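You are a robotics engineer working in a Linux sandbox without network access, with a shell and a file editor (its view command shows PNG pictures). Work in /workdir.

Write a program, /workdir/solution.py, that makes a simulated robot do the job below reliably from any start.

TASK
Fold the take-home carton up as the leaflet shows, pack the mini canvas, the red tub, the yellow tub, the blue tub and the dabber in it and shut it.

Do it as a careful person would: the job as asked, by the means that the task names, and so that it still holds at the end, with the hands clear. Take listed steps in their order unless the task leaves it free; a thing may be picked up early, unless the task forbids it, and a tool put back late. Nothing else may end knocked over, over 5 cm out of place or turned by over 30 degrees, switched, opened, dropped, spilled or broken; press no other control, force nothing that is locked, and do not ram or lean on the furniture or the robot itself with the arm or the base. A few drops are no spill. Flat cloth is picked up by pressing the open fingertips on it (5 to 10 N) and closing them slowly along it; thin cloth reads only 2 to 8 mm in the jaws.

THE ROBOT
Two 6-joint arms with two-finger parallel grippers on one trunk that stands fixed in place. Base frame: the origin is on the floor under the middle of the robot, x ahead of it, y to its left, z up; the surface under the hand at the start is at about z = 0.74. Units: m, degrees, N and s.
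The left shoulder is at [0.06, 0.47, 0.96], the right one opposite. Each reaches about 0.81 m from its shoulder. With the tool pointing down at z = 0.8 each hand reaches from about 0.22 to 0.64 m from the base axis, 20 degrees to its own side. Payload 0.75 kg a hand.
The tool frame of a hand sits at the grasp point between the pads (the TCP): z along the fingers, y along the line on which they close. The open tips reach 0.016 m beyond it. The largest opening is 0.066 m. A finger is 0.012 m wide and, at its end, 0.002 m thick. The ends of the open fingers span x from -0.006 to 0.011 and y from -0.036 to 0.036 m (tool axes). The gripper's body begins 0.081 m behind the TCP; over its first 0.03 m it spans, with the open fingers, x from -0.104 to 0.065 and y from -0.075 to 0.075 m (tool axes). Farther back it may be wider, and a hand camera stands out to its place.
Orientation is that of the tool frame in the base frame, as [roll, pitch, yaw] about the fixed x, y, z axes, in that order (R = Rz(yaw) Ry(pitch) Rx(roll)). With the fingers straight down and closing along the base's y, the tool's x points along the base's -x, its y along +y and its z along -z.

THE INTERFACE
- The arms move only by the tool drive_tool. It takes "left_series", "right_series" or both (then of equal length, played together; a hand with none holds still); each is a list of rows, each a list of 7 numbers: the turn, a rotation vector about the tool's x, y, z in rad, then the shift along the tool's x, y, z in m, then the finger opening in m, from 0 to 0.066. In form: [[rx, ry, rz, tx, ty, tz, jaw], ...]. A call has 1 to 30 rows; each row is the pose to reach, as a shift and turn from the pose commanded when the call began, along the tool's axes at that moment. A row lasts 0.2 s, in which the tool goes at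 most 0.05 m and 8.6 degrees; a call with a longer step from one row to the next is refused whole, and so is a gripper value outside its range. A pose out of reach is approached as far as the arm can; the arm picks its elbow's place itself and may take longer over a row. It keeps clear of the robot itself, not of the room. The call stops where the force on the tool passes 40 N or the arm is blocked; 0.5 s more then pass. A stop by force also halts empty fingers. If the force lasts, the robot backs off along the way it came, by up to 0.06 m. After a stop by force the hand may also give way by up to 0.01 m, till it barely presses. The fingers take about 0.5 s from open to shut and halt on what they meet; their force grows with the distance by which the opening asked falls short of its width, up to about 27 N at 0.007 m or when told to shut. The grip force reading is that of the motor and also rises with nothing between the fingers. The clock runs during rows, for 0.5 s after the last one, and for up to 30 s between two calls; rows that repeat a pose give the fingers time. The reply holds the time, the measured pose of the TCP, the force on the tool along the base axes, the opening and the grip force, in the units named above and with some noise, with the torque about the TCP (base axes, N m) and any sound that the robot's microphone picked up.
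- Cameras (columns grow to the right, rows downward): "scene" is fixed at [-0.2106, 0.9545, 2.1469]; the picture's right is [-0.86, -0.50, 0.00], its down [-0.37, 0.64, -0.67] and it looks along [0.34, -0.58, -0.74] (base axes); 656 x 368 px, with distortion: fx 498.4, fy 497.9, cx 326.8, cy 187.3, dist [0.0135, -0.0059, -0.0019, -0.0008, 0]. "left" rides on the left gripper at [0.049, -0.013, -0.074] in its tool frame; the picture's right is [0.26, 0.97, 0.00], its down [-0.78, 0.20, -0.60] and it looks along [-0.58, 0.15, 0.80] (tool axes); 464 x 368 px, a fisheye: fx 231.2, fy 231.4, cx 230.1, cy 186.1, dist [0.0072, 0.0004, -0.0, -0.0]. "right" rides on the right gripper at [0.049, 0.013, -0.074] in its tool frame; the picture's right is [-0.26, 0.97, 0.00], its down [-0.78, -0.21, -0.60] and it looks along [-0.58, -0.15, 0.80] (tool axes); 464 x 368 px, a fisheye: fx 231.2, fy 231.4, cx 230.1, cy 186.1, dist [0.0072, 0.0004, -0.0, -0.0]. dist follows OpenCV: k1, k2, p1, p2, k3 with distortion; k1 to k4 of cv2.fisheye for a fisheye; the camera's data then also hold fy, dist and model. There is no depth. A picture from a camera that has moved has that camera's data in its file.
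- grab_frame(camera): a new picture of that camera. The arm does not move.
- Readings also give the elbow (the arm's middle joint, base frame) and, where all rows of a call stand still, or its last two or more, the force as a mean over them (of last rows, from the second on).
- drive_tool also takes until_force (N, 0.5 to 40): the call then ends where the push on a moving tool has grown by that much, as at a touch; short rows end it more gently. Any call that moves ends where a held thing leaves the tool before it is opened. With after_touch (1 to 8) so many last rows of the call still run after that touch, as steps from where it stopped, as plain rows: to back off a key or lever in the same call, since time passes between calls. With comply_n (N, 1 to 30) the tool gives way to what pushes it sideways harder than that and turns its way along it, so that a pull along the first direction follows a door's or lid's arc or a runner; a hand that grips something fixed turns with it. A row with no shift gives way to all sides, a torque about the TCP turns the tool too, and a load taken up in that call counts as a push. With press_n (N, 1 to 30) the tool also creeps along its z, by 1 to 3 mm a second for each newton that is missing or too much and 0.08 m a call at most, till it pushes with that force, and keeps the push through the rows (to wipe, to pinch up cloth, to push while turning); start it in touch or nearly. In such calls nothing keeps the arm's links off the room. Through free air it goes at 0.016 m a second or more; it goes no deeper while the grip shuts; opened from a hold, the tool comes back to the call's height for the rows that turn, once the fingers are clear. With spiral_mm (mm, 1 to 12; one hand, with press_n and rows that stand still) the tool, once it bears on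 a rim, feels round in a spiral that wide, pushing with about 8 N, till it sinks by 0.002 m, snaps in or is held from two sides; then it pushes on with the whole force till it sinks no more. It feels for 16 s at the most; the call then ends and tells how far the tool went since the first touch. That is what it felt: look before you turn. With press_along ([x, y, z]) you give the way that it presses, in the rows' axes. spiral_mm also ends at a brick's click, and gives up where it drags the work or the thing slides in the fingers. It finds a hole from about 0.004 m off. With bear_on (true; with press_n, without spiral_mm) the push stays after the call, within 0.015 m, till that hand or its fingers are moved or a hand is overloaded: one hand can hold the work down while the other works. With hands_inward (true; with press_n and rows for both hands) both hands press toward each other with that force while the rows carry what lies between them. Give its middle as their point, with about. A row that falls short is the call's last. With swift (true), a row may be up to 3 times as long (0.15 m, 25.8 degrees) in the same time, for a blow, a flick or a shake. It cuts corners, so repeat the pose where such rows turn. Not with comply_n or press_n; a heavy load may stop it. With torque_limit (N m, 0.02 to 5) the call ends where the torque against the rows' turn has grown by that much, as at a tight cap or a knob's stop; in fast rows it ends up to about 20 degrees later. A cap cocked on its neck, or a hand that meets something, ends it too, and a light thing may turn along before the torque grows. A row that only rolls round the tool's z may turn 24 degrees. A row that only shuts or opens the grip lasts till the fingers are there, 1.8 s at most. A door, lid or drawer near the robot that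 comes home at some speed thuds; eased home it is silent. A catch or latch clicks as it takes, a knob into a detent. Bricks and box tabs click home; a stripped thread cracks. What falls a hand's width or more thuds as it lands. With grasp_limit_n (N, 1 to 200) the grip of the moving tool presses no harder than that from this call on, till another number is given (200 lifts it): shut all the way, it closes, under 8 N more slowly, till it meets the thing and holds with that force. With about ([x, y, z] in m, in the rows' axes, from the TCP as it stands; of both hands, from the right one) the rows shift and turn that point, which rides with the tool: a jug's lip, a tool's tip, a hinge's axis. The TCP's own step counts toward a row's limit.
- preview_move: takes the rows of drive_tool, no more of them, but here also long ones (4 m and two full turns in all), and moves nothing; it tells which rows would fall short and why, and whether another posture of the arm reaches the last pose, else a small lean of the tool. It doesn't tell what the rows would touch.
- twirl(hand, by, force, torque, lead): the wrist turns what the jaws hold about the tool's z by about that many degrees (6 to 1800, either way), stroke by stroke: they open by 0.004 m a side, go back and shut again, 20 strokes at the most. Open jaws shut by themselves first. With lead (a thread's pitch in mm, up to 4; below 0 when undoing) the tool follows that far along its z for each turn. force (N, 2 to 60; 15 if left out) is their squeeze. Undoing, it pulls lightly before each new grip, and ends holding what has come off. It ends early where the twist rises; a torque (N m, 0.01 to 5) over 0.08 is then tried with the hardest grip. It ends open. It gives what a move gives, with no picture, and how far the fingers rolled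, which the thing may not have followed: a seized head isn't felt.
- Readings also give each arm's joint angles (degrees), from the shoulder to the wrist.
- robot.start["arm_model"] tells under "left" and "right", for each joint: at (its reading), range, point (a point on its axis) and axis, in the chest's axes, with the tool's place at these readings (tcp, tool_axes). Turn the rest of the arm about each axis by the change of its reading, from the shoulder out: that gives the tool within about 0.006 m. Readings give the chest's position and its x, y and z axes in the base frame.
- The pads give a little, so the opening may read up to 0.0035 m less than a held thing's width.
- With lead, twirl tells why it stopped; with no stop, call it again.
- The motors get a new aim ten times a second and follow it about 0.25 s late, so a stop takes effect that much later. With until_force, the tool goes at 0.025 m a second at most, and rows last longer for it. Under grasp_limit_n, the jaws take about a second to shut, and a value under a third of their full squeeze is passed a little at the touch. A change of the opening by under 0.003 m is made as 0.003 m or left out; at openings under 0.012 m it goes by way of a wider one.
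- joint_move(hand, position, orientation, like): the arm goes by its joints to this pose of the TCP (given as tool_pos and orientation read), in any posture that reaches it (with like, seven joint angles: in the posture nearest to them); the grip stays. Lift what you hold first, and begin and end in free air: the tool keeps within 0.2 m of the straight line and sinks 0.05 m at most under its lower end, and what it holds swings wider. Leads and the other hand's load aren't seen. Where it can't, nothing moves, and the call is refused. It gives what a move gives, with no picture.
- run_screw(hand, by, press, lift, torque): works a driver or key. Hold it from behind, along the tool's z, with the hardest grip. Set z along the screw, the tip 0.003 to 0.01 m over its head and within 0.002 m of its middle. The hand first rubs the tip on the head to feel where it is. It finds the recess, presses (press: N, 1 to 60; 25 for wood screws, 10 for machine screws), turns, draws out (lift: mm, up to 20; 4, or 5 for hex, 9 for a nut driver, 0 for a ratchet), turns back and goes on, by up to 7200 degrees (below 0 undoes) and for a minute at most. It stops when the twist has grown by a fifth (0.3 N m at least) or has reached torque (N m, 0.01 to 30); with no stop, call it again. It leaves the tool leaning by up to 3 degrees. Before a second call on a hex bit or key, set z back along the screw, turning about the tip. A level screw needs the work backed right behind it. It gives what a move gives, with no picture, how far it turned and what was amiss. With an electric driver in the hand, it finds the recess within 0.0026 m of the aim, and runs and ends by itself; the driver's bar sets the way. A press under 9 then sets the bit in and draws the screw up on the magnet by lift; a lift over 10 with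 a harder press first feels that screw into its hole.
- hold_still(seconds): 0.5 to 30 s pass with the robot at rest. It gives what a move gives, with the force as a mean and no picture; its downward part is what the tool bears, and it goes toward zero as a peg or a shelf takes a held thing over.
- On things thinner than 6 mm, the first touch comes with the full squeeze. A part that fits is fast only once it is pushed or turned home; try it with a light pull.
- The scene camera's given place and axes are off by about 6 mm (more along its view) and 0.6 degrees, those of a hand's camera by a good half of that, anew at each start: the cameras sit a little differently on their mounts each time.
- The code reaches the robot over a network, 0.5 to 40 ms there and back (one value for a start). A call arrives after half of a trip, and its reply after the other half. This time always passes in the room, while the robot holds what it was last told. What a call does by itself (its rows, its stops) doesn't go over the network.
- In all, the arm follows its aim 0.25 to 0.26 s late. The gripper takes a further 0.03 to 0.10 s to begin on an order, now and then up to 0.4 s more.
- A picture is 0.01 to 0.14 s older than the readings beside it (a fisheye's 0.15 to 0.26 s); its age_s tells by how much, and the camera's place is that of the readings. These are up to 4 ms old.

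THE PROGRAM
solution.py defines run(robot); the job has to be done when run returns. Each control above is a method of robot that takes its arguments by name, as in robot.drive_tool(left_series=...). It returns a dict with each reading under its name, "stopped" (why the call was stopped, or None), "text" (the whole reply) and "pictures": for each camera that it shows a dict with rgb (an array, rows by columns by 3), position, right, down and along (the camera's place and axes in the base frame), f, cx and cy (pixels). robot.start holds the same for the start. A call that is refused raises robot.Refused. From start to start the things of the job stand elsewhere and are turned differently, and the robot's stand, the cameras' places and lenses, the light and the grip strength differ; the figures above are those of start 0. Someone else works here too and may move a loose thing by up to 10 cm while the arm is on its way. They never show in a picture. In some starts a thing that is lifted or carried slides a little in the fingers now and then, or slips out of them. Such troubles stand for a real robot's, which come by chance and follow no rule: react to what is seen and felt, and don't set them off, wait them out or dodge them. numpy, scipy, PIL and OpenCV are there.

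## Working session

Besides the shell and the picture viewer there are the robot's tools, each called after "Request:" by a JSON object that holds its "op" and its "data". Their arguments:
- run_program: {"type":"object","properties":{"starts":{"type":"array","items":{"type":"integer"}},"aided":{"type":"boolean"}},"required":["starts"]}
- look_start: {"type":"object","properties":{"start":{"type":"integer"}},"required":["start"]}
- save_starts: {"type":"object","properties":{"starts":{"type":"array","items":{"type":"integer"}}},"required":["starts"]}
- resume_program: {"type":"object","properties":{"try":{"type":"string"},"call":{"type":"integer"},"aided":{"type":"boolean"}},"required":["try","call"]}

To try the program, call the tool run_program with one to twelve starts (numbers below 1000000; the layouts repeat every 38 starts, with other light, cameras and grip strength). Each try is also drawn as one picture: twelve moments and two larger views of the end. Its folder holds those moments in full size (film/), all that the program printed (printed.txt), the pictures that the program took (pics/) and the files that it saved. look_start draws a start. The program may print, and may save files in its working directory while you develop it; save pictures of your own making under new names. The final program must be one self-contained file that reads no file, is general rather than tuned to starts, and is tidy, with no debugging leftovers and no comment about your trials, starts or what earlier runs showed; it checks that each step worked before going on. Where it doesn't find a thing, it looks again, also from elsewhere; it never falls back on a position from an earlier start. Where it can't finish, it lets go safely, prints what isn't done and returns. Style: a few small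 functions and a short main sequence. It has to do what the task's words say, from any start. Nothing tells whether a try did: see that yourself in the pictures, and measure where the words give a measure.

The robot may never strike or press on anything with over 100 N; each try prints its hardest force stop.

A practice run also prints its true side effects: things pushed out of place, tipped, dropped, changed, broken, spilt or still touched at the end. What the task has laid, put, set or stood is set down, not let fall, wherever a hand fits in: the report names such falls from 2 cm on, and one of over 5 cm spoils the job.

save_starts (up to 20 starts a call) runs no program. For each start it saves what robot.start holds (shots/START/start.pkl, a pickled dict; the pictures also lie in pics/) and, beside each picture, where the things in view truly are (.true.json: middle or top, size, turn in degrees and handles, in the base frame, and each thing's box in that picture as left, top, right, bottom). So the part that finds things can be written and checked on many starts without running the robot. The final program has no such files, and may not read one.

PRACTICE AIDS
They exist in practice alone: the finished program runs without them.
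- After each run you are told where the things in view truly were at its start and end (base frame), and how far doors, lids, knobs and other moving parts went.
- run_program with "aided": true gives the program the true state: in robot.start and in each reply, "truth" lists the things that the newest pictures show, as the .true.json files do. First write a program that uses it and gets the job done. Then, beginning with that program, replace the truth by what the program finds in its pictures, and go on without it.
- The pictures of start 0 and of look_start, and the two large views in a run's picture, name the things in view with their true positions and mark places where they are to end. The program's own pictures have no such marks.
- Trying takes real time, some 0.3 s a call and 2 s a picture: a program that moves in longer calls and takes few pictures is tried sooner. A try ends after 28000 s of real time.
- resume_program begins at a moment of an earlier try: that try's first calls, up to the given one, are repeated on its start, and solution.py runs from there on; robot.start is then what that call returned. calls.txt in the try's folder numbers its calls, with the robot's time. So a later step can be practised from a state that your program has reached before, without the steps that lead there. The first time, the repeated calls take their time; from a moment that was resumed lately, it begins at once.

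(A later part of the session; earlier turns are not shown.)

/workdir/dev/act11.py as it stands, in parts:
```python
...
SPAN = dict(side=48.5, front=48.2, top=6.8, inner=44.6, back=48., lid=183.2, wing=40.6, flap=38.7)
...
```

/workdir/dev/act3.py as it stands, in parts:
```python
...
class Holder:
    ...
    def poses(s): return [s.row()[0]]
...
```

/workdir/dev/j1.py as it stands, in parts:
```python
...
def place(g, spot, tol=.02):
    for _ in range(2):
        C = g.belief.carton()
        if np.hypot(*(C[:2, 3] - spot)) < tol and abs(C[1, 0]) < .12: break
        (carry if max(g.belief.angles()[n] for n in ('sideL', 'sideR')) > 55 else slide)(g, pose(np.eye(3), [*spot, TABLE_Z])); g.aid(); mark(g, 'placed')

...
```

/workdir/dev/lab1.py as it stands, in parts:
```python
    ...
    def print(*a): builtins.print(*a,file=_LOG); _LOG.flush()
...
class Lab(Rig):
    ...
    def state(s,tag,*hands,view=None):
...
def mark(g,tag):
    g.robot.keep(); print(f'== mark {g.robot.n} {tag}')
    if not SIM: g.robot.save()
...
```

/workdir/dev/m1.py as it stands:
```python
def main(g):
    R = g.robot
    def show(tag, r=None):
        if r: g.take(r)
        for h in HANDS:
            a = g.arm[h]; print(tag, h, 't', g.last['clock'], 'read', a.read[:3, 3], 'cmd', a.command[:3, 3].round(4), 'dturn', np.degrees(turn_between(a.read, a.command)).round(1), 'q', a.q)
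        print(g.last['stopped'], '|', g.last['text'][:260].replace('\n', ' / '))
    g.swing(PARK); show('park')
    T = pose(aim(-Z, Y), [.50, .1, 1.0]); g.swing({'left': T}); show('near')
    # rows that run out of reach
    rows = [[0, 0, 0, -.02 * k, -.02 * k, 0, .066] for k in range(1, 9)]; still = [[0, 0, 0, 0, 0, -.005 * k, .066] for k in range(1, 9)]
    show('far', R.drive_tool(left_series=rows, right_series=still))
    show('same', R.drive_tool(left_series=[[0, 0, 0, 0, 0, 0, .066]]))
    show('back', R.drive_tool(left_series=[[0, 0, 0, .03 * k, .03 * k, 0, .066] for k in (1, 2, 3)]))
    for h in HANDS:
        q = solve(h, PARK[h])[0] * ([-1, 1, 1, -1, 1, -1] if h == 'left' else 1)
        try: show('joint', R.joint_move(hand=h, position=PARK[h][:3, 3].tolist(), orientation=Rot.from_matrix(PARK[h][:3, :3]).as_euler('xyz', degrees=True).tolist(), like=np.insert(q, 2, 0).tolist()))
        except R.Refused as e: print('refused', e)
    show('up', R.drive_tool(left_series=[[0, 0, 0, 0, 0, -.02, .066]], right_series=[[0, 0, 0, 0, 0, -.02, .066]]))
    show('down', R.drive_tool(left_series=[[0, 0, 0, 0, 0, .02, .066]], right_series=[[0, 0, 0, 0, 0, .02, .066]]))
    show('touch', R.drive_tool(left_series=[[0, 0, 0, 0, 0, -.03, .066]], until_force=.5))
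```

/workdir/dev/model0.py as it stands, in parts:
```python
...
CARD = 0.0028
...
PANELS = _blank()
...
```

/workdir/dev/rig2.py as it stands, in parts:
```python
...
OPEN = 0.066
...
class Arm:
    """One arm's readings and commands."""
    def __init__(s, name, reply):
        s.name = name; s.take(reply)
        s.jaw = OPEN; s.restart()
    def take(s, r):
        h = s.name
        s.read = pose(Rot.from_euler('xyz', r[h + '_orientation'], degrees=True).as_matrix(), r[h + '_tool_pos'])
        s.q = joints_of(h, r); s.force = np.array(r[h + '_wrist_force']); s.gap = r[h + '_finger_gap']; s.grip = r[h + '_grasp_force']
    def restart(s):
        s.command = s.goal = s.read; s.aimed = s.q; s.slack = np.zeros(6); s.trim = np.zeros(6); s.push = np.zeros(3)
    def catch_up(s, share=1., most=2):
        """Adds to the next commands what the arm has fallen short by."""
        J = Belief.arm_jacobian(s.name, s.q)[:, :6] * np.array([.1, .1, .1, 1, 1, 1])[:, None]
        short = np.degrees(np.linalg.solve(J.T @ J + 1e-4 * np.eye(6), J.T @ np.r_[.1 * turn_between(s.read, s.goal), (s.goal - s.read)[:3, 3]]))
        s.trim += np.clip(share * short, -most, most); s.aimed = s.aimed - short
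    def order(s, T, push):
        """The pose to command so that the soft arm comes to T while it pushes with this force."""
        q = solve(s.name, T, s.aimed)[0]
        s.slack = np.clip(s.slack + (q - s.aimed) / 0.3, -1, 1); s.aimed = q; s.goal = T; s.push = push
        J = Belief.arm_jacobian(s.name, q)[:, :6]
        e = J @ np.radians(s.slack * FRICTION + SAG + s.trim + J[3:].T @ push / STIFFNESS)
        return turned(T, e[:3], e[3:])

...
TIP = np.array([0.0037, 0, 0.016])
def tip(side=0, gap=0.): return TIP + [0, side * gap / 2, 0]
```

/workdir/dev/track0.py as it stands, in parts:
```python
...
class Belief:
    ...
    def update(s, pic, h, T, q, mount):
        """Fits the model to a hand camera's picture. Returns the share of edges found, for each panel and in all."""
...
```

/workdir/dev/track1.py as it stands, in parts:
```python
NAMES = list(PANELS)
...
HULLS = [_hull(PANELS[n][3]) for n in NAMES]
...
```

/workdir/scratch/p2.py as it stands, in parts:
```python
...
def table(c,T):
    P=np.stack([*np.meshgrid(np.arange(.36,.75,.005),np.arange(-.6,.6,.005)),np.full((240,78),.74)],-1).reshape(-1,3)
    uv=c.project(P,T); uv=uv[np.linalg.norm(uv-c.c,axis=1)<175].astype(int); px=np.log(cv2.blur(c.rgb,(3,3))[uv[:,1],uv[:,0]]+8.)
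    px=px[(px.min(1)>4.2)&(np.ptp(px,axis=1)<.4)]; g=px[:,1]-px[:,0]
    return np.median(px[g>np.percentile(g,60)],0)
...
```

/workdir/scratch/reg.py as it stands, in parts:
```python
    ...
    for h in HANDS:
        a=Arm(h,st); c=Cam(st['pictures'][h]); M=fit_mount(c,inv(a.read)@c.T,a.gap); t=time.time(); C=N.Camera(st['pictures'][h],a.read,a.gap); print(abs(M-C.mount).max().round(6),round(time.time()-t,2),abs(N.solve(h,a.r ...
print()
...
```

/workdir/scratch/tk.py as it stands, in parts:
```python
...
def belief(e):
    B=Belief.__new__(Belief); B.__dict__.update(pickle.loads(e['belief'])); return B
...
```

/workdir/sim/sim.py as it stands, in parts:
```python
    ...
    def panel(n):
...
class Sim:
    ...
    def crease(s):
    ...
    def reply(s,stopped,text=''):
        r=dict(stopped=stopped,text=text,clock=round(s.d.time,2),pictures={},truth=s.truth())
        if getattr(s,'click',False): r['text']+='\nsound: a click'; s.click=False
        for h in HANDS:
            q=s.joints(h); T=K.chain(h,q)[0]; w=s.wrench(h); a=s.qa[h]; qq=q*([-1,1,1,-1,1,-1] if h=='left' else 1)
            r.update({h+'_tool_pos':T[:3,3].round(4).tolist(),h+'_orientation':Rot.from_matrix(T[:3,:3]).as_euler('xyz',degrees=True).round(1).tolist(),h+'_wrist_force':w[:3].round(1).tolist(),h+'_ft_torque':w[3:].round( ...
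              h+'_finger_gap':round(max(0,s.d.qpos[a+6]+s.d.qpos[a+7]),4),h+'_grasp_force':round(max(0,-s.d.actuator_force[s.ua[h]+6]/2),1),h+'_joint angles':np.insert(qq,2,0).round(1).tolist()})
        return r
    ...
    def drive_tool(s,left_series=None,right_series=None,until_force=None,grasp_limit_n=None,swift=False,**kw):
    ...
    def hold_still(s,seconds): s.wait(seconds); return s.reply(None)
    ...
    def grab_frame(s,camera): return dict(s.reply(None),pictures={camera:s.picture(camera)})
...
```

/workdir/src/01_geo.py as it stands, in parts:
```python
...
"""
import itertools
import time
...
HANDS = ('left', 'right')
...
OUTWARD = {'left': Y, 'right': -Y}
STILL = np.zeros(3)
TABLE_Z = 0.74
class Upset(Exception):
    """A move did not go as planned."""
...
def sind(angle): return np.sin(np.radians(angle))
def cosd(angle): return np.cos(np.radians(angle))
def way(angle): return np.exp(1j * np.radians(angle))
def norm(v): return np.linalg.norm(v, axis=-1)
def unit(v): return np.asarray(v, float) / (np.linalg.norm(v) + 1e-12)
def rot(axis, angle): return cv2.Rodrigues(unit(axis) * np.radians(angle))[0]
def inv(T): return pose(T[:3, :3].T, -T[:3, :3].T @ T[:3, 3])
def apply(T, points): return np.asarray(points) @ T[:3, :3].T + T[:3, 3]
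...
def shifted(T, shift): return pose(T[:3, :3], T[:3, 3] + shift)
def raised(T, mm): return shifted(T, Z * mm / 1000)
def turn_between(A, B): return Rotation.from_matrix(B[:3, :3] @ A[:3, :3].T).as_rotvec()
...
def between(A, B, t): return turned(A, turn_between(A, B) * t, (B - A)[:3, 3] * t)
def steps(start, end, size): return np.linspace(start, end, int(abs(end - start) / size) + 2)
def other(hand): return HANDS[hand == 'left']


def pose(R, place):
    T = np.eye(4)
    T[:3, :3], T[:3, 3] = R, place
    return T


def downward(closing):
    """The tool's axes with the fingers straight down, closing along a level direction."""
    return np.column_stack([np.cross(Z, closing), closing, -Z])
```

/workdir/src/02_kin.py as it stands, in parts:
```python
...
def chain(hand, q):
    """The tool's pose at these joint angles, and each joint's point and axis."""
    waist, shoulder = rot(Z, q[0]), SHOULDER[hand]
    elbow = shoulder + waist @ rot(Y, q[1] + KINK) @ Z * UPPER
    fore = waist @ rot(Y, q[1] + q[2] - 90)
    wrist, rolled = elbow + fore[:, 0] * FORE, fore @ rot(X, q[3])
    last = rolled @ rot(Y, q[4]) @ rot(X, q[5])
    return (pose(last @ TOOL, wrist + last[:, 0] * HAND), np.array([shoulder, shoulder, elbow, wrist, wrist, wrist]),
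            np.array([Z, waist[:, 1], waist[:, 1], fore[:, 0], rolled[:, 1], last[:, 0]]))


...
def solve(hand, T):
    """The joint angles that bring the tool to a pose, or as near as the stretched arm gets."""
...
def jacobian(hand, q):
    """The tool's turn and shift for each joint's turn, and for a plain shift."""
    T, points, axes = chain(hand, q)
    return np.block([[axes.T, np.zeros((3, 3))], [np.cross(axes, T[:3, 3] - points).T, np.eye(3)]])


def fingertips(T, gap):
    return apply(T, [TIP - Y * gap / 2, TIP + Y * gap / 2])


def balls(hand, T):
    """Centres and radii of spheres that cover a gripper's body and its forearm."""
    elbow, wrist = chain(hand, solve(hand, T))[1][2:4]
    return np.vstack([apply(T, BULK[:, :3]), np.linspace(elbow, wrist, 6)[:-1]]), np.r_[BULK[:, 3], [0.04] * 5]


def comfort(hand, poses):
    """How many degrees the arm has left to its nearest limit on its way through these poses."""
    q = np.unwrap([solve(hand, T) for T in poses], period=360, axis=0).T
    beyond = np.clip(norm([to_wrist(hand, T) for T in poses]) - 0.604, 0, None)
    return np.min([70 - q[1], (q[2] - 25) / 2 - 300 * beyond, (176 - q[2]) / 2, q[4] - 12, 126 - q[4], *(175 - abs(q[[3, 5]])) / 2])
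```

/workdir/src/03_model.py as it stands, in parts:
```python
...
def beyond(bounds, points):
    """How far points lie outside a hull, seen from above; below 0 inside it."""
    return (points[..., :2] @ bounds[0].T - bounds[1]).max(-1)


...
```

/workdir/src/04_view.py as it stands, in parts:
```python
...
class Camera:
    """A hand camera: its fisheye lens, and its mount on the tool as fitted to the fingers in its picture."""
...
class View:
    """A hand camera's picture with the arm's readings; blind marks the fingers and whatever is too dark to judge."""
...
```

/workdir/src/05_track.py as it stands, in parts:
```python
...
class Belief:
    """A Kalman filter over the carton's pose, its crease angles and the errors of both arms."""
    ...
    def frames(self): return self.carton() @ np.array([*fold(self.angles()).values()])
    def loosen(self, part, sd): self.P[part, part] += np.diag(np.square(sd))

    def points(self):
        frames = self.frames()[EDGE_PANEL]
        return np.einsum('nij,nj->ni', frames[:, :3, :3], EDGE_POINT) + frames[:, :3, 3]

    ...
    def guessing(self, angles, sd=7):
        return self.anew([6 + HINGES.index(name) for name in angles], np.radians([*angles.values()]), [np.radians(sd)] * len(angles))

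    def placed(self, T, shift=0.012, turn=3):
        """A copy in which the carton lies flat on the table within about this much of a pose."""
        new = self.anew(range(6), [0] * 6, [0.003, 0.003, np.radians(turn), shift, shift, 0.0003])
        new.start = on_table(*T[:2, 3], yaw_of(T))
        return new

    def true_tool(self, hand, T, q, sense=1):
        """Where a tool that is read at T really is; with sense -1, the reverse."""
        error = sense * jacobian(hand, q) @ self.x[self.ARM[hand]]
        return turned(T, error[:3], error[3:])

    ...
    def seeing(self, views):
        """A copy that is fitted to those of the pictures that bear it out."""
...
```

```bash
cd /workdir/src && sed -i 's/^import itertools$/import collections\nimport itertools/' 01_geo.py && cat > 07_rig.py <<'E'
# ---------------------------------------------------------------- Moving the soft arms
# A row is a true pose of the tool, a finger opening and the force with which the hand is to push there.

STIFFNESS = np.radians([58, 175, 150, 60, 37, 10])
FRICTION = np.array([0.2, 0.85, 0.5, 0.6, 0.35, 0.75])
SAG = np.array([0, -0.25, 0.1, 0, 0, 0])
PARK = {hand: pose(downward(Y), [0.33, 0, 0.93] + 0.33 * OUTWARD[hand]) for hand in HANDS}


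class Arm:
    """One arm's readings and commands."""

    def __init__(self, hand, reply):
        self.hand, self.jaw, self.load = hand, OPEN, None
        self.take(reply)
        self.restart()

    def take(self, reply):
        turn, place, joints, force, self.gap, self.grip = (
            reply[f'{self.hand}_{key}'] for key in ('orientation', 'tool_pos', 'joint angles', 'wrist_force', 'finger_gap', 'grasp_force'))
        self.read = pose(Rotation.from_euler('xyz', turn, degrees=True).as_matrix(), place)
        self.q, self.force = np.delete(joints, 2) * SENSE[self.hand], np.array(force)

    def restart(self):
        self.command, self.goal, self.aimed, self.push = self.read, self.read, self.q, STILL
        self.slack, self.trim = np.zeros(6), np.zeros(6)

    def opening(self):
        return self.jaw if self.load else OPEN

    def catch_up(self, share=1., most=2):
        """Adds to the next commands what the arm has fallen short by."""
        J = jacobian(self.hand, self.q)[:, :6] * np.repeat([0.1, 1], 3)[:, None]
        miss = np.r_[0.1 * turn_between(self.read, self.goal), (self.goal - self.read)[:3, 3]]
        short = np.degrees(np.linalg.solve(J.T @ J + 1e-4 * np.eye(6), J.T @ miss))
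        self.trim, self.aimed = self.trim + np.clip(share * short, -most, most), self.aimed - short

    def order(self, T, push):
        """The pose to command so that the arm comes to T, in spite of its friction, while it pushes with this force."""
        q = np.clip(self.aimed + (solve(self.hand, T) - self.aimed + 180) % 360 - 180, *JOINT_RANGE)
        self.slack = np.clip(self.slack + (q - self.aimed) / 0.3, -1, 1)
        self.aimed, self.goal, self.push = q, T, push
        give = self.slack * FRICTION + SAG + self.trim + push @ jacobian(self.hand, q)[3:, :6] / STIFFNESS
        return chain(self.hand, np.clip(q + give, *JOINT_RANGE))[0]


def way_points(starts, goals):
    """Even steps from one set of poses to another, turning as the joints would."""
    ends = {hand: (starts[hand], T, solve(hand, starts[hand]), solve(hand, T)) for hand, T in goals.items()}
    size = max(max(abs(q1 - q0).max() / 18, norm((B - A)[:3, 3]) / 0.07, norm(turn_between(A, B)) / 0.3) for A, B, q0, q1 in ends.values())
    return [{hand: pose(chain(hand, q0 + (q1 - q0) * t)[0][:3, :3], (A + (B - A) * t)[:3, 3]) for hand, (A, B, q0, q1) in ends.items()}
            for t in np.linspace(0, 1, int(size + 1.95))[1:]]


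class Rig:
    """The robot, and what is known of the things in front of it."""

    def __init__(self, robot):
        self.robot, self.belief = robot, Belief()
        self.arm = {hand: Arm(hand, robot.start) for hand in HANDS}
        self.camera = {hand: Camera(robot.start['pictures'][hand], arm.read, arm.gap) for hand, arm in self.arm.items()}
        self.near_edge, self.far_edge, self.boards, self.things = 0., 0.615, [], {}
        self.clicks, self.locked, self.outcomes = 0, {}, [{}]
        self.doing, self.tried = None, collections.Counter()

    def tool(self, hand): return self.belief.true_tool(hand, self.arm[hand].read, self.arm[hand].q)
    def wanted(self, hand): return self.belief.true_tool(hand, self.arm[hand].goal, self.arm[hand].aimed)
    def as_read(self, hand, T): return self.belief.true_tool(hand, T, solve(hand, T), -1)
    def angle(self, *names): return sum(self.belief.angles()[name] for name in names)
    def wait(self, seconds): self.take(self.robot.hold_still(seconds=seconds))

    def take(self, reply):
        """Notes a reply; an arm's errors drift as it moves and as its load changes."""
        self.clicks += sum(line.count('click') for line in reply['text'].split('\n') if 'heard' in line)
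        for hand, arm in self.arm.items():
            q, force = arm.q, arm.force
            arm.take(reply)
            moved = abs(arm.q - q)
            unrest = min(moved.max() / 3, 1) + norm(arm.force - force) / 15 * (moved.max() > 0.15)
            drift = np.radians(0.006 * moved + unrest * np.array([0.05, 0.05, 0.07, 0.2, 0.2, 0.2]))
            self.belief.loosen(Belief.ARM[hand], [*drift, *[min(moved.max(), 30) * 2e-5] * 3])

    def views(self, hands):
        time.sleep(0.25)
        return [View(self.robot.grab_frame(camera=hand)['pictures'][hand]['rgb'], self.camera[hand], self.arm[hand]) for hand in hands]

    def adopt(self, views, beliefs):
        """Takes over the one of these beliefs that fits the views best, if it fits at all."""
        best = max((belief.seeing(views) for belief in beliefs), key=lambda belief: belief.score)
        self.told(views, beliefs, best) #dev
        if best.share > 0.5:
            self.belief = best
        for view in views:
            view.eye = self.belief.eye(view)
        return self.belief is best

    def look(self, *hands, guesses=({},)):
        return self.adopt(self.views(hands), [self.belief.guessing(guess) for guess in guesses])

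    def check(self, *hands, guesses=({},)):
        if not self.look(*hands, guesses=guesses):
            raise Upset('the carton does not look as expected')

    def room(self, hand, T, panels=(), beside=()):
        """The least distance in mm from an arm to the table, the robot's stand, the leaflet, these panels and the other arm."""
        centres, radii = balls(hand, T)
        x, y, z = centres.T
        gaps = [z - TABLE_Z, np.hypot(np.clip(x - 0.183, 0, 1), np.clip(z - 0.83, 0, 1)),
                np.maximum(self.far_edge + 0.36 * (z - TABLE_Z) - x, abs(y) - 0.22)]
        for frame, bounds in zip(panels, HULLS):
            p = apply(inv(frame), centres)
            gaps.append(np.hypot(np.clip(beyond(bounds, p), 0, None), p[:, 2]))
        gaps += [(norm(centres[:, None] - others) - sizes).min(1) - 0.015 for others, sizes in beside]
        return 1000 * (np.min(gaps, 0) - radii).min()

    def off_boards(self, points):
        """The least distance in mm from these points to the boards and what lies on them."""
        gaps = [np.maximum(beyond(BOARD_HULL, apply(inv(board), points)), points[:, 2] - TABLE_Z - 0.026).min() for board in self.boards]
        return 1000 * min(gaps, default=1)

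    def send(self, rows, **options):
        """Plays rows of commanded pose and opening, split so that no step and no call is too long."""
        even, limit = {hand: [] for hand in rows}, 3 if options.get('swift') else 1
        for step in zip(*(zip([(self.arm[hand].command,)] + series, series) for hand, series in rows.items())):
            count = int(max(max(norm((b[0] - a[0])[:3, 3]) / 0.049, norm(turn_between(a[0], b[0])) / 0.148) for a, b in step) / limit) + 1
            for hand, (a, b) in zip(rows, step):
                even[hand] += [(between(a[0], b[0], (i + 1) / count), b[1]) for i in range(count)]
        for first in range(0, len(even[hand]), 30):
            call = {}
            for hand, series in even.items():
                arm, part = self.arm[hand], series[first:first + 30]
                local = [(inv(arm.command) @ T, float(np.clip(jaw, 0, OPEN))) for T, jaw in part]
                call[hand + '_series'] = [[*Rotation.from_matrix(T[:3, :3]).as_rotvec().tolist(), *T[:3, 3].tolist(), jaw] for T, jaw in local]
                arm.command, arm.jaw = part[-1]
            try:
                reply = self.robot.drive_tool(**call, **options)
                self.take(reply)
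                trouble = reply['stopped'] or 'out of reach' in reply['text'] and 'a pose was out of reach'
            except self.robot.Refused as refusal:
                trouble = str(refusal)
            if trouble:
                for hand in rows:
                    self.arm[hand].restart()
                raise Upset(trouble)

    def drive(self, plans, step=0.03, turn=7., jaws_first=False, **options):
        """Takes each hand through its rows, all together and in even steps."""
        rows, knots = {hand: [] for hand in plans}, []
        jaws_first = jaws_first and any(abs(plan[0][1] - self.arm[hand].jaw) > 0.008 for hand, plan in plans.items())
        for hand, plan in plans.items():
            arm = self.arm[hand]
            rows[hand] += [(arm.command, plan[0][1])] * bool(jaws_first)
            line = [(arm.goal, plan[0][1] if jaws_first else arm.jaw, arm.push)] + [(self.as_read(hand, T), jaw, push) for T, jaw, push in plan]
            knots.append(zip(line, line[1:]))
        for ends in zip(*knots):
            count = int(max(max(norm((b[0] - a[0])[:3, 3]) / step, np.degrees(norm(turn_between(a[0], b[0]))) / turn) for a, b in ends)) + 1
            for (hand, (a, b)), t in itertools.product(zip(plans, ends), np.arange(1, count + 1) / count):
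                rows[hand].append((self.arm[hand].order(between(a[0], b[0], t), a[2] + (b[2] - a[2]) * t), a[1] + (b[1] - a[1]) * t))
        self.send(rows, **options)

    def enter(self, rows, within=0.002):
        """Brings hands exactly to these rows, which lie in free air."""
        self.drive({hand: [row] for hand, row in rows.items()}, jaws_first=True, grasp_limit_n=200)
        off = [hand for hand, row in rows.items() if norm(apply(row[0], TIP) - apply(self.tool(hand), TIP)) > within
               or norm(turn_between(self.tool(hand), row[0])) > 15 * within]
        for hand in off:
            self.arm[hand].catch_up()
        if off:
            self.drive({hand: [rows[hand]] for hand in off})

    def above(self, T, height):
        """A pose raised by at least height in mm, and so far that open fingers clear the card."""
        card = self.belief.points()
        lacking = [card[norm(card[:, :2] - tip[:2]) < 0.04, 2].max(initial=0) + 0.015 - tip[2] for tip in fingertips(T, OPEN)]
        return raised(T, max(height, 1000 * max(lacking)))

    def travel(self, goals):
        """Up, across and down through free air, as high and as wide of the other hand as it takes. A hand without a goal parks."""
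        goals, starts = {**PARK, **goals}, {hand: self.wanted(hand) for hand in HANDS}
        card, panels = self.belief.points(), self.belief.frames()

        def aloft(hand, T, higher, wider):
            line = np.linspace(apply(starts[hand], TIP), apply(goals[hand], TIP), 12)
            ceiling = card[norm(card[:, None, :2] - line[:, :2]).min(1) < 0.07, 2].max(initial=0.795) + 0.035 + higher
            return shifted(T, Z * max(0, ceiling - apply(T, TIP)[2]) + wider * OUTWARD[hand])

        routes = []
        for detour in ((0, 0), (0, 0.04), (0.04, 0), (0.04, 0.04), (0.04, 0.09), (0.09, 0.09)):
            up, over = ({hand: aloft(hand, T, *detour) for hand, T in poses.items()} for poses in (starts, goals))
            across = way_points(up, over)
            play = min((self.room(hand, at[hand], panels, [balls(other(hand), at[other(hand)])]) for at in across[:-1] for hand in HANDS), default=99)
            routes.append((play, way_points(starts, up) + across + way_points(over, goals) if len(across) > 1 else way_points(starts, goals)))
            if play > 8:
                break
        route = max(routes, key=lambda option: option[0])[1] or [goals]
        for arm in self.arm.values():
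            arm.trim = np.zeros(6)
        self.drive({hand: [(at[hand], arm.opening(), STILL) for at in route] for hand, arm in self.arm.items()}, 0.1, 22, swift=True)

    def withdraw(self, hands=HANDS):
        """Lifts hands straight off the work and opens them."""
        plans = {}
        for hand in hands:
            arm, T = self.arm[hand], self.wanted(hand)
            clear = self.above(T, 0)
            top = raised(clear, max(0, 1000 * (TABLE_Z + 0.1 - apply(clear, TIP)[2])))
            if (top - T)[2, 3] > 0.004 or arm.jaw < arm.opening():
                arm.trim = np.zeros(6)
                plans[hand] = [(between(T, clear, 0.15), arm.jaw, STILL), (clear, arm.jaw, STILL), (top, arm.opening(), STILL)]
        if plans:
            self.drive(plans, 0.045)

    def retreat(self):
        """Lets go of the card and lifts both hands after an upset, and brings the commands back in step with the arms."""
        for _ in range(3):
            try:
                plans = {}
                for hand, arm in self.arm.items():
                    T, arm.trim = self.tool(hand), np.zeros(6)
                    jaw = arm.jaw if arm.load or arm.gap < 0.0015 else max(arm.jaw, arm.gap + 0.016)
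                    plans[hand] = [(raised(T, mm), jaw, STILL) for mm in (0, 0, 15, max(15, 1000 * (0.87 - T[2, 3])))]
                self.drive(plans)
                for hand, arm in self.arm.items():
                    q = np.clip(solve(hand, arm.read), *JOINT_RANGE)
                    T = chain(hand, q)[0]
                    turn, like = Rotation.from_matrix(T[:3, :3]).as_euler('xyz', degrees=True), np.insert(q * SENSE[hand], 2, 0)
                    self.take(self.robot.joint_move(hand=hand, position=T[:3, 3].tolist(), orientation=turn.tolist(), like=like.tolist()))
                    arm.restart()
                    arm.command = T
                return
            except (Upset, self.robot.Refused):
                continue


E
cat > 08_plan.py <<'E'
# ---------------------------------------------------------------- Choosing how the hands stand

LEANS = (-30, -18, -8, 8, 18, 30)


class Stance:
    """A hand astride a crease. Places are in mm: x outward from the crease, y along it, z up from the parent panel.
    The hand leans along the crease and tilts across it; side says which finger is the outer one."""

    def __init__(self, rig, hand, name, along, lean, tilt, side):
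        self.rig, self.hand, self.name, self.along, self.lean, self.tilt, self.side = rig, hand, name, along, lean, tilt, side
        self.key, self.frame, self.score = (rig.doing, hand, name, lean, side), None, -np.inf

    def locate(self, panels):
        parent, point, axis, _ = PANELS[self.name]
        out = np.cross(Z, axis)
        self.frame = panels[NAMES.index(parent)] @ pose(np.column_stack([out, -axis, Z]), point + abs(axis) * self.along / 1000 + Z * CARD / 2)

    def look(self, guesses=({},)):
        self.rig.look(self.hand, guesses=guesses)
        self.locate(self.rig.belief.frames())

    def enter(self, row):
        self.rig.enter({self.hand: row})

    def axes(self, tilt=0.):
        return rot(Y, -self.tilt - tilt) @ rot(X, self.lean) @ downward(self.side * X)

    def row(self, finger, x, z, gap, tilt=0., push=STILL, y=0., jaw=None):
        """Puts the inner (-1) or outer (1) fingertip, or their middle (0), at a place; tilt leans the wrist inward."""
        R = self.axes(tilt)
        corner = TIP + [-0.0049 * np.clip(R[2, 0] * 12, -1, 1), finger * self.side * gap / 2000, 0]
        return self.frame @ pose(R, np.array([x, y, z]) / 1000 - R @ corner), max(0, gap if jaw is None else jaw) / 1000, self.frame[:3, :3] @ push

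    def bulge(self, finger, toward, depth):
        """How far the finger's last stretch stands out from its tip in a direction."""
        R = self.axes()
        foot = 3.7 - 4.9 * np.clip(R[2, 0] * 12, -1, 1)
        corners = [(x - foot, finger * self.side * y, -d) for d in (0, depth) for x in (-1.2 - .346 * d, 8.6 + .209 * d) for y in (.092 * d, 2.2 + .406 * d)]
        return (corners @ R.T @ toward).max()


def some(rows):
    return [rows[k] for k in sorted({round(k) for k in np.linspace(0, len(rows) - 1, 6)})]


def ease(hand, rows):
    """A score for how far these rows keep the arm from its limits; it is good above 4 and doubtful below 0."""
    play = comfort(hand, [row[0] for row in rows])
    return min(15, play, 4 * play - 9)


def choose(rig, hand, name, path, alongs, tilts=(0,), leans=LEANS, cost=0.12, beside=(), later=None):
    """The stance in which a path leaves the arm the most play. Early places and tilts, small leans and untried stances are preferred."""
    panels, hurdles = rig.belief.frames(), rig.belief.guessing(later or {}).frames()
    beside, best = [balls(other(hand), row[0]) for row in beside], None
    for along, tilt, lean, side in itertools.product(alongs, tilts, sorted(leans, key=abs), (1, -1)):
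        stance, bar = Stance(rig, hand, name, along, lean, tilt, side), best.score if best else -np.inf
        price = cost * abs(lean) + min(2, 20 * cost) * tilts.index(tilt) + abs(along - alongs[0]) / 20 + 3 * rig.tried[stance.key]
        if 15 - price < bar:
            continue
        stance.locate(panels)
        rows = some(path(stance))
        price += abs(solve(hand, rows[0][0]) - rig.arm[hand].q).max() / 100
        stance.score = ease(hand, rows) - price
        for T, gap, _ in rows:
            if stance.score > bar:
                stance.score = min(stance.score, min(rig.room(hand, T, hurdles, beside), rig.off_boards(fingertips(T, gap)) - 6) / 2 - price)
        best = stance if stance.score > bar else best
    return best


def approach(rig, places):
    """Brings the open hands over the first rows of their stances, by so many mm, and checks the carton from there."""
    rig.tried.update(stance.key for stance in places)
    print(' stances', *[f'{s.name} {s.hand[0]} along {s.along:.0f} lean {s.lean} tilt {s.tilt} side {s.side} score {s.score:.1f};' for s in places]) #dev
    rig.travel({stance.hand: rig.above(row[0], height) for stance, (row, height) in places.items()})
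    rig.check(*(stance.hand for stance in places))
    for stance in places:
        stance.locate(rig.belief.frames())


def bear(rig, hand, row, reading):
    """Presses down at a row till the arm's force reading is about that; returns the push that it took."""
    arm = rig.arm[hand]
    force = max(2, norm(arm.push))
    for _ in range(4):
        more = np.clip(0.6 * (reading - norm(arm.force)), -3, min(7, 22 - force))
        if abs(more) < 1.5:
            break
        force += more
        rig.drive({hand: [(*row[:2], -force * Z)]})
    return force


class Team:
    """One hand works at a crease while the shut fingertips of the other hold the carton down on the table.
    hold gives a crease, places along it and a distance inside it for that hand."""

    def __init__(self, rig, hand, name, path, alongs, hold, hold_tilts=(0, 15, -15, 30, -30, 42, -42), later=None, **ranges):
        self.rig, self.hand, self.arm, self.force = rig, hand, rig.arm[hand], 0.
        self.inside = hold[2] if callable(hold[2]) else lambda stance: hold[2]

        def spot(stance): return [stance.row(1, -self.inside(stance), 0, 0)]
        def holder(beside): return choose(rig, other(hand), hold[0], spot, hold[1], hold_tilts, (-42, -30, -15, 0, 15, 30, 42), 0.03, beside, later)

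        self.holder = holder(())
        for _ in range(2):
            self.worker = choose(rig, hand, name, path, alongs, beside=spot(self.holder), later=later, **ranges)
            self.holder = holder(some(path(self.worker)))
            if self.worker.score > 5:
                break
        self.score = min(self.worker.score, self.holder.score, 500 * (apply(self.held()[0], TIP)[0] - rig.near_edge - 0.006))

    def held(self, height=0., force=0., push=STILL):
        return *self.holder.row(1, -self.inside(self.holder), height, 0)[:2], -force * Z - 0.55 * push * [1, 1, 0]

    def begin(self, row, height=40):
        """Brings the working hand over its first row, and presses the carton down."""
        approach(self.rig, {self.worker: (row, height), self.holder: (self.held(), 65)})
        self.rig.drive({self.holder.hand: [self.held(35), self.held(8), self.held(0, 4)]}, jaws_first=True, grasp_limit_n=200)
        self.force = bear(self.rig, self.holder.hand, self.held(), 27)
        self.worker.look()

    def work(self, rows, every=99, tag='', **options):
        """Drives the working hand under load, so many rows at a time, and braces the carton against it."""
        for k in range(0, len(rows), every):
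            if k and norm(self.arm.force) < 22:
                self.arm.catch_up(0.7, 3)
            part = rows[k:k + every]
            self.rig.drive({self.hand: part, self.holder.hand: [self.held(0, self.force, row[2]) for row in part]}, **options)
            if tag: self.rig.state(tag, self.hand, self.holder.hand) #dev
        self.arm.trim = np.zeros(6)


E
cat > 09_fold.py <<'E'
# ---------------------------------------------------------------- Folding
# Each action first plans and yields its score; only if it is taken further does it move the arms. Before it touches the
# carton it tells the rig which crease angles it may leave behind.

CREASE_MOMENT = 170.


def moment(angle, rest):
    """What it takes, in N mm, to hold a crease at an angle."""
    return CREASE_MOMENT * np.clip((angle - rest) / (14 + max(rest, 0) / 1.5), 0, 1)


def span(name):
    return SPAN[name.rstrip('LR')]


def expect(rig, name, *angles, **others):
    rig.outcomes = [{name: angle, **others} for angle in angles]


def moved(move, row, push=STILL):
    return move @ row[0], row[1], move[:3, :3] @ row[2] + push


def swung(rig, name, row, angle, share=1., held=None):
    """A row carried round a crease that lies on the table; the hand turns about its fingertip by a share of the angle."""
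    carton, held = rig.belief.carton(), apply(row[0], TIP) if held is None else held
    point, axis = apply(carton, PANELS[name][1]), carton[:3, :3] @ PANELS[name][2]
    turn, part = rot(axis, angle), rot(axis, angle * share)
    return pose(part @ row[0][:3, :3], point + turn @ (held - point) + part @ (row[0][:3, 3] - held)), row[1], turn @ row[2]


def grip_row(st, radius, gap=0., clear=0.):
    """The fingers on both faces of a standing flap."""
    angle = st.rig.angle(st.name)
    p = (radius + clear) * way(angle)
    return st.row(0, p.real, p.imag - 1.4, gap, angle - 90)


def slide(rig, target):
    """Puts a fingertip into two opposite notches of the flat blank, and takes it over the table between them."""
    notches = {'left': ('back', -104, 54.5, 8.5, 17), 'right': ('front', 94.6, 57.7, 13, 9)}

    def row(st, out, height, force=0.):
        _, along, seat, dx, dy = notches[st.hand]
        k = st.along / along
        return st.row(0, seat + out * dx, height, 0, y=k * out * dy, push=-force * np.array([0.84, 0.54 * k, 1]))

    def stance(hand, k, beside=()):
        def path(st): return [moved(m, row(st, 0.5, 0)) for m in (np.eye(4), target @ inv(rig.belief.carton()))]
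        st = choose(rig, hand, notches[hand][0], path, [k * notches[hand][1]], (0, -12, -24, -34), (-30, -15, 0, 15, 30), 0.08, beside)
        before, after = (apply(T, TIP)[0] - rig.near_edge for T, _, _ in path(st))
        st.score -= 30 * (before < 0.01 and after > max(-0.01, before))
        return st, path(st)

    pairs = [(right, stance('left', k, rows)[0]) for k in (1, -1) for right, rows in [stance('right', k)]]
    both = max(pairs, key=lambda pair: min(st.score for st in pair))
    yield min(st.score for st in both) if max(rig.belief.angles().values()) < 25 else -np.inf
    approach(rig, {st: (row(st, 1, 0), 50) for st in both})
    rig.enter({st.hand: row(st, 1, 10) for st in both}, 0.003)
    rig.drive({st.hand: [row(st, 1, -2.8, 0.5), row(st, 0.5, -2.8, 1.5), row(st, 0, -2.8, 2)] for st in both})
    move = target @ inv(rig.belief.carton())
    drag = {hand: unit((move @ rig.wanted(hand) - rig.wanted(hand))[:3, 3]) for hand in HANDS}
    rig.drive({st.hand: [moved(move, row(st, 0, -2.8, 2), drag[st.hand])] for st in both}, 0.012, 2.5)
    rig.belief = rig.belief.placed(target)
    rig.drive({st.hand: [moved(move, row(st, *at)) for at in ((0.25, -1), (0.7, 4), (0.7, 15))] for st in both})


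def carry(rig, target):
    """Takes the carton by a standing side and draws it over the table."""
    def path(st):
        move, held = target @ inv(rig.belief.carton()), grip_row(st, 26)
        over = [moved(raised(m, 3), held) for m in (np.eye(4), move)] + [moved(move, held)]
        return [grip_row(st, 26, 30)], [held] * 2, over, [moved(move, grip_row(st, 26, 30, clear)) for clear in (0, 40)]

    st = max((choose(rig, hand, name, lambda st: sum(path(st), []), [along], cost=0.05) for name in ('sideL', 'sideR') if rig.angle(name) > 55
              for hand, along in (('right', 20), ('left', 45))), key=lambda st: st.score)
    yield st.score
    approach(rig, {st: (path(st)[0][0], 40)})
    first, grip, over, off = path(st)
    st.enter(first[0])
    rig.drive({st.hand: grip}, grasp_limit_n=16)
    rig.drive({st.hand: over}, 0.015, 3)
    rig.belief = rig.belief.placed(target)
    rig.drive({st.hand: off})


def overhangs(rig, name, along):
    """Whether a flap's free edge lies well beyond the table's near edge at this place."""
    _, point, axis, _ = PANELS[name]
    edge = point + (abs(axis) * along + np.cross(Z, axis) * span(name)) / 1000
    return apply(rig.belief.carton(), edge)[0] < rig.near_edge - 0.01


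def edge_row(st, angle, inward=0., down=0., back=0., lift=0., free=0.):
    """The outer finger's pad against a flap's cut edge, with the tip as far below it as there is room for."""
    edge, under = ((span(st.name) - 1.4j) * way(max(0, a)) for a in (angle, st.rig.angle(st.name)))
    overlap = max(min(13, under.imag + 1.4 + free), np.interp(angle, [42, 72], [0, 13]))
    x = edge.real + back + overlap * np.tan(np.radians(max(-12, angle - 90)))
    return st.row(1, x, edge.imag - 1.4 - overlap + lift, 62, push=np.array([-inward, 0, -down]))


def tip_up(rig, name, edge, hand, alongs, hold, top=37, force=5.5):
    """Holds a flap flat and lifts the blank's opposite edge by friction, which starts that flap's crease."""
    def at(st, *push, **place): return edge_row(st, rig.angle(edge), *push, **place)

    def arc(st, angles, push):
        row = at(st, push)
        return [swung(rig, name, row, -angle, 0.5, fingertips(*row[:2])[int(st.side > 0)]) for angle in angles]

    team = Team(rig, hand, edge, lambda st: arc(st, (0, top / 2, top), 0), alongs, hold, tilts=(-7,), leans=(-16, -8, 0, 8, 16), cost=0.8)
    yield team.score
    st, arm, push = team.worker, team.arm, force + 1
    team.begin(at(st, back=5, lift=5))
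    st.enter(at(st, back=6, lift=5))
    st.look()
    st.enter(at(st, back=5, lift=4))
    expect(rig, name, 2, 10, 22, **{edge: rig.angle(edge)})
    team.work([at(st, 0, 1, 4), at(st, 0, 2, -1), at(st, push, 2), at(st, push, 2)], tag='edge')
    for angles in np.array_split(np.r_[0, 0.5, 1, 2, np.arange(4, top, 4)], 3):
        push += np.clip(0.8 * (force - arm.grip), -2, 2.5)
        team.work(arc(st, angles, push), tag='tip')
        if arm.grip < 1:
            break
    else:
        team.work(arc(st, np.linspace(top - 6, 8, 4), 0.7 * push))
    away = shifted(rig.wanted(hand), st.frame[:3, 0] * 0.012)
    team.work([(away, arm.jaw, STILL), (raised(away, 3), arm.jaw, STILL)])


def rock(rig, name, handle, hand, alongs, hold, top=38, share=1.):
    """Holds a panel flat and tips the rest of the carton up by a standing flap, which starts that panel's crease."""
    def path(st):
        def arc(*angles): return [swung(rig, name, grip_row(st, 24), -angle, share) for angle in angles]
        up = arc(*np.linspace(5, top, 6), 0.7 * top, 0.35 * top)
        return [grip_row(st, 24, 30)], [grip_row(st, 24)] * 2, up, arc(4, 0) + [grip_row(st, 24, 30), grip_row(st, 24, 30, 40)]

    team = Team(rig, hand, handle, lambda st: sum(path(st), []), alongs, hold, (0, -15, 15))
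    yield team.score
    team.begin(path(team.worker)[0][0])
    first, grip, up, down = path(team.worker)
    team.worker.enter(first[0])
    expect(rig, name, 2, 10, 22, **{handle: rig.angle(handle)})
    team.work(grip, grasp_limit_n=12, tag='grip')
    team.work(up, tag='rock')
    rig.drive({team.holder.hand: [team.held(0, 2), team.held(10), team.held(60)]})
    rig.drive({hand: down})


def scoop(rig, name, hand, alongs, hold):
    """Gets under a started flap's edge and stands it up."""
    team = Team(rig, hand, name, lambda st: [edge_row(st, angle) for angle in (0, 45, 100)], alongs, hold,
                tilts=(-7,), leans=(-25, -16, -8, 0, 8, 16, 25), cost=0.3)
    yield min(team.score, next(lay(rig, name, hand, alongs, hold))) if name == 'sideR' else team.score
    st, length = team.worker, span(name)
    free = 7 * overhangs(rig, name, st.along)
    def at(*where, **place): return edge_row(st, *where, **place, free=free)

    team.begin(at(rig.angle(name), back=5, lift=5 + free))
    start = rig.angle(name)
    push, down = np.interp(start, [2, 20], [8.5, 5]), 1.5 * (start < 12 and not free)
    st.enter(at(start, back=6, lift=4))
    expect(rig, name, 3, 14, 28, 45, 58)
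    team.work([at(start, 0, down, 4), at(start, 0, down, -1), at(start, push, down), at(start, push, down)], tag='edge')
    team.work([at(start + more, push) for more in (2, 5, 9, 13, 17, 22)], tag='scoop')
    if team.arm.grip > 0.8:
        team.work([at(angle, np.interp(angle, [22, 45, 70], [push, 0.7 * push, 3.5])) for angle in steps(start + 28, 100, 7)], 6, tag='scoop')
        team.work([st.row(1, 12, length, 62), st.row(1, 25, length + 14, 62), st.row(1, length + 8, length + 10, 62)])
    else:
        team.work([at(start + 30, 0, 0, 4), at(start + 20, 0, 0, 14, 3)])


def lay(rig, name, hand, alongs, hold):
    """Presses a raised flap right over with the back of the shut fingers, so that it springs back to about upright."""
    length, top = span(name), min(174, 160 + 6 * rig.tried['lay'])

    def path(st, start):
        def at(angle, load=1., back=0., lift=0.):
            tilt = np.clip((angle - 80) / 2, max(st.tilt, -12), 18)
            face = max(angle, 112 + tilt)
            p = (length - 1.4j) * way(angle) - np.interp(angle, [90, 130], [17, 9]) * way(face) + 2.2 * sind(face)
            force = load * moment(angle, start) / length / cosd(face - angle) * np.interp(angle, [125, 135], [1, 1.25])
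            return st.row(-1, p.real + back, p.imag - 1.4 + lift, 0, tilt - st.tilt, force * np.array([-sind(face), 0, cosd(face)]))
        return at(start, 0, 8), [at(angle) for angle in (*steps(start, top, 11), top)], [at(130, 0.4), at(95, 0), at(85, 0, 6, 25)]

    team = Team(rig, hand, name, lambda st: path(st, 50)[1], alongs, hold, tilts=(-10, 0))
    yield team.score
    team.begin(path(team.worker, rig.angle(name))[0])
    first, over, back = path(team.worker, rig.angle(name))
    team.worker.enter(first)
    ears = {ear + name[-1]: -8 for ear in ('fear', 'bear') if name.startswith('side')}
    expect(rig, name, 8, 45, 65, 85, 98, **ears)
    team.work(over, 4, tag='lay')
    if ears:
        rig.wait(3.5)
    team.work(back)


def fold_ear(rig, name, hand, height=21):
    """The inner finger walks an ear round its crease, then the jaws press it toward the side wall."""
    side, tight = 'side' + name[-1], name.startswith('bear') or rig.tried['fold_ear']
    along = 93.3 if name.startswith('bear') else -93.3
    on = Y * np.sign(along) * (1 if name[-1] == 'R' else -1)

    def path(st):
        wall, start = rig.angle(side), rig.angle(name)
        up, out = np.array([cosd(wall), 0, sind(wall)]), np.array([sind(wall), 0, -cosd(wall)])

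        def at(angle, load=1., lift=0.):
            radius, face = np.interp(angle, [0, 70, 130], [47, 39, 37]), cosd(angle) * out + sind(angle) * on
            p = (height + lift) * up + radius * (cosd(angle) * on - sind(angle) * out) + face * (1.4 + st.bulge(-1, -face, 44 - height))
            force = -load * 0.3 * moment(angle, start) / radius * (face if angle < 95 else 1.3 * on)
            return st.row(-1, p[0], p[2] - 1.4, np.clip(4 - p @ out + np.interp(angle, [70, 110], [15, 0]), 12, 66), push=force, y=p[1])

        inside, gap = height * up - 5 * out, 7 if tight else 16.5
        pinch = st.row(-1, inside[0] + 7 - gap, inside[2] - 1.4, gap, y=-31 * on[1], jaw=0 if tight else gap)
        return [at(start - 14, 0)] + [at(angle) for angle in steps(start, 135, 13)], [pinch] * 2, [at(135, 0.7), at(110, 0.3), at(80, 0), at(75, 0, 35)]

    def prop(st): return 1.4 + st.bulge(1, X, 46 / cosd(st.lean)) - 47 * cosd(84)

    team = Team(rig, hand, side, lambda st: sum(path(st)[:2], []), [along], (side, [-k * along for k in (0.6, 0.4, 0.8)], prop), (0, -15, 12),
                tilts=(-15, -8, 0), leans=(-42, *LEANS, 42))
    yield team.score
    team.begin(path(team.worker)[0][0])
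    around, pinch, back = path(team.worker)
    team.worker.enter(around[0])
    expect(rig, name, -8, 20, 45, 68, 88, **{side: rig.angle(side)})
    team.work(around[1:], 6, tag=name)
    for _ in range(4):
        team.work(pinch, grasp_limit_n=16, tag='pinch')
        if team.arm.gap < pinch[0][1] + 0.002 or team.arm.grip > 12:
            break
    if tight:
        rig.wait(1.5)
    team.work(back)


def lip_row(st, wall, lip, overlap, tilt, gap, inward=0., down=0., back=0.):
    """The inner fingertip on the outside of what hangs on a wall (the front's lip or the lid), by overlap short of its end.
    The outer one stands by gap behind the wall; with no gap the fingers are shut."""
    top, length = (SPAN['top'], SPAN['inner']) if st.name == 'front' else (0, SPAN['lid'])
    edge, slope = SPAN[st.name] * way(wall) + top * way(wall + lip / 2) + (length - 1.4j) * way(wall + lip), max(wall + lip, 112 + tilt)
    p = edge - min(overlap, (edge.imag - 2) / max(sind(slope), 0.01)) * way(slope) + back
    gap = 0 if gap is None else np.clip(gap + (1.4 + (p * way(-wall)).imag) / sind(wall - tilt), 0, 64)
    return st.row(-1, p.real, p.imag - 1.4, gap, tilt, np.array([-inward, 0, -down]))


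# Arguments of lip_row: wall, lip, overlap, tilt, gap, inward, down.
ROLL = [(30, 12, 16, -38, None, 0, 0), (44, 26, 16, -38, None, 1, 0), (54, 42, 16, -42, None, 1.5, 0), (60, 60, 16, -48, None, 2, 1),
        (62, 72, 15, -50, 8, 2, 1), (72, 64, 14, -52, 0, 3, 1), (82, 56, 13, -54, 0, 3, 1), (89, 52, 13, -54, 0, 3, 1),
        (90, 65, 16, -46, 0, 2, 3), (89, 80, 19, -38, 0, 0, 4), (88, 92, 24, -30, 0, 0, 5), (89, 108, 25, -18, 0, 0, 7), (90, 125, 17, -6, 0, 1, 6)]
RAISE = [(30, 20, 22, -45, None, 0.5, 0), (55, 12, 22, -45, None, 0.5, 0), (72, 10, 30, -48, None, 0.5, 0), (78, 10, 100, -50, None, 0.5, 0)]
UPRIGHT = [(78, 5, 160, -55, None, 1, 0), (78, 0, 197, -55, None, 2, 0), (90, 0, 197, -55, None, 4, 0)]
OVER = [(88, 12, 100, -50, None, 1.5, 0), (88, 28, 100, -48, None, 1.5, 0.5), (88, 42, 110, -45, None, 1.2, 1.3),
        (88, 55, 128, -34, 8, 1.2, 2.3), (89, 64, 133, -26, 3, 0.8, 2.9), (89, 70, 134, -21, 1, 0.8, 3.1)]
TRAY = dict.fromkeys(('sideL', 'sideR', 'fearL', 'fearR', 'front', 'top', 'inner'), 90)
CLOSED = dict.fromkeys(('bearL', 'bearR', 'back', 'lid', 'wingL', 'wingR', 'flap'), 90)


def roll_path(st):
    """The inner finger turns the lip over, the outer one stands the wall up, and the inner one rolls the lip down and hooks its edge."""
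    wall, lip = st.rig.angle('front'), st.rig.angle('top', 'inner')
    if lip < 60:
        rows = [lip_row(st, wall, lip, 16, -38, None, back=back) for back in (10, 0)]
        rows += [lip_row(st, *row) for row in ROLL if row[0] + row[1] > min(wall + lip + 10, 125)]
    elif lip < 140:
        behind = [(27 - 5j) * way(wall) + 40 * way(45), (27 - 5j) * way(wall)] + [(27 - 1.4j) * way(angle) for angle in (68, 80, 90)]
        rows = [st.row(1, p.real, p.imag, 66, -45, -push * X) for p, push in zip(behind, (0, 0, 3, 5, 6.5))]
        rows += [lip_row(st, 90, lip + more, 34, -48, 0, 6, down) for more, down in ((-14, 0), (5, 7))] + [lip_row(st, *row) for row in ROLL[-2:]]
    else:
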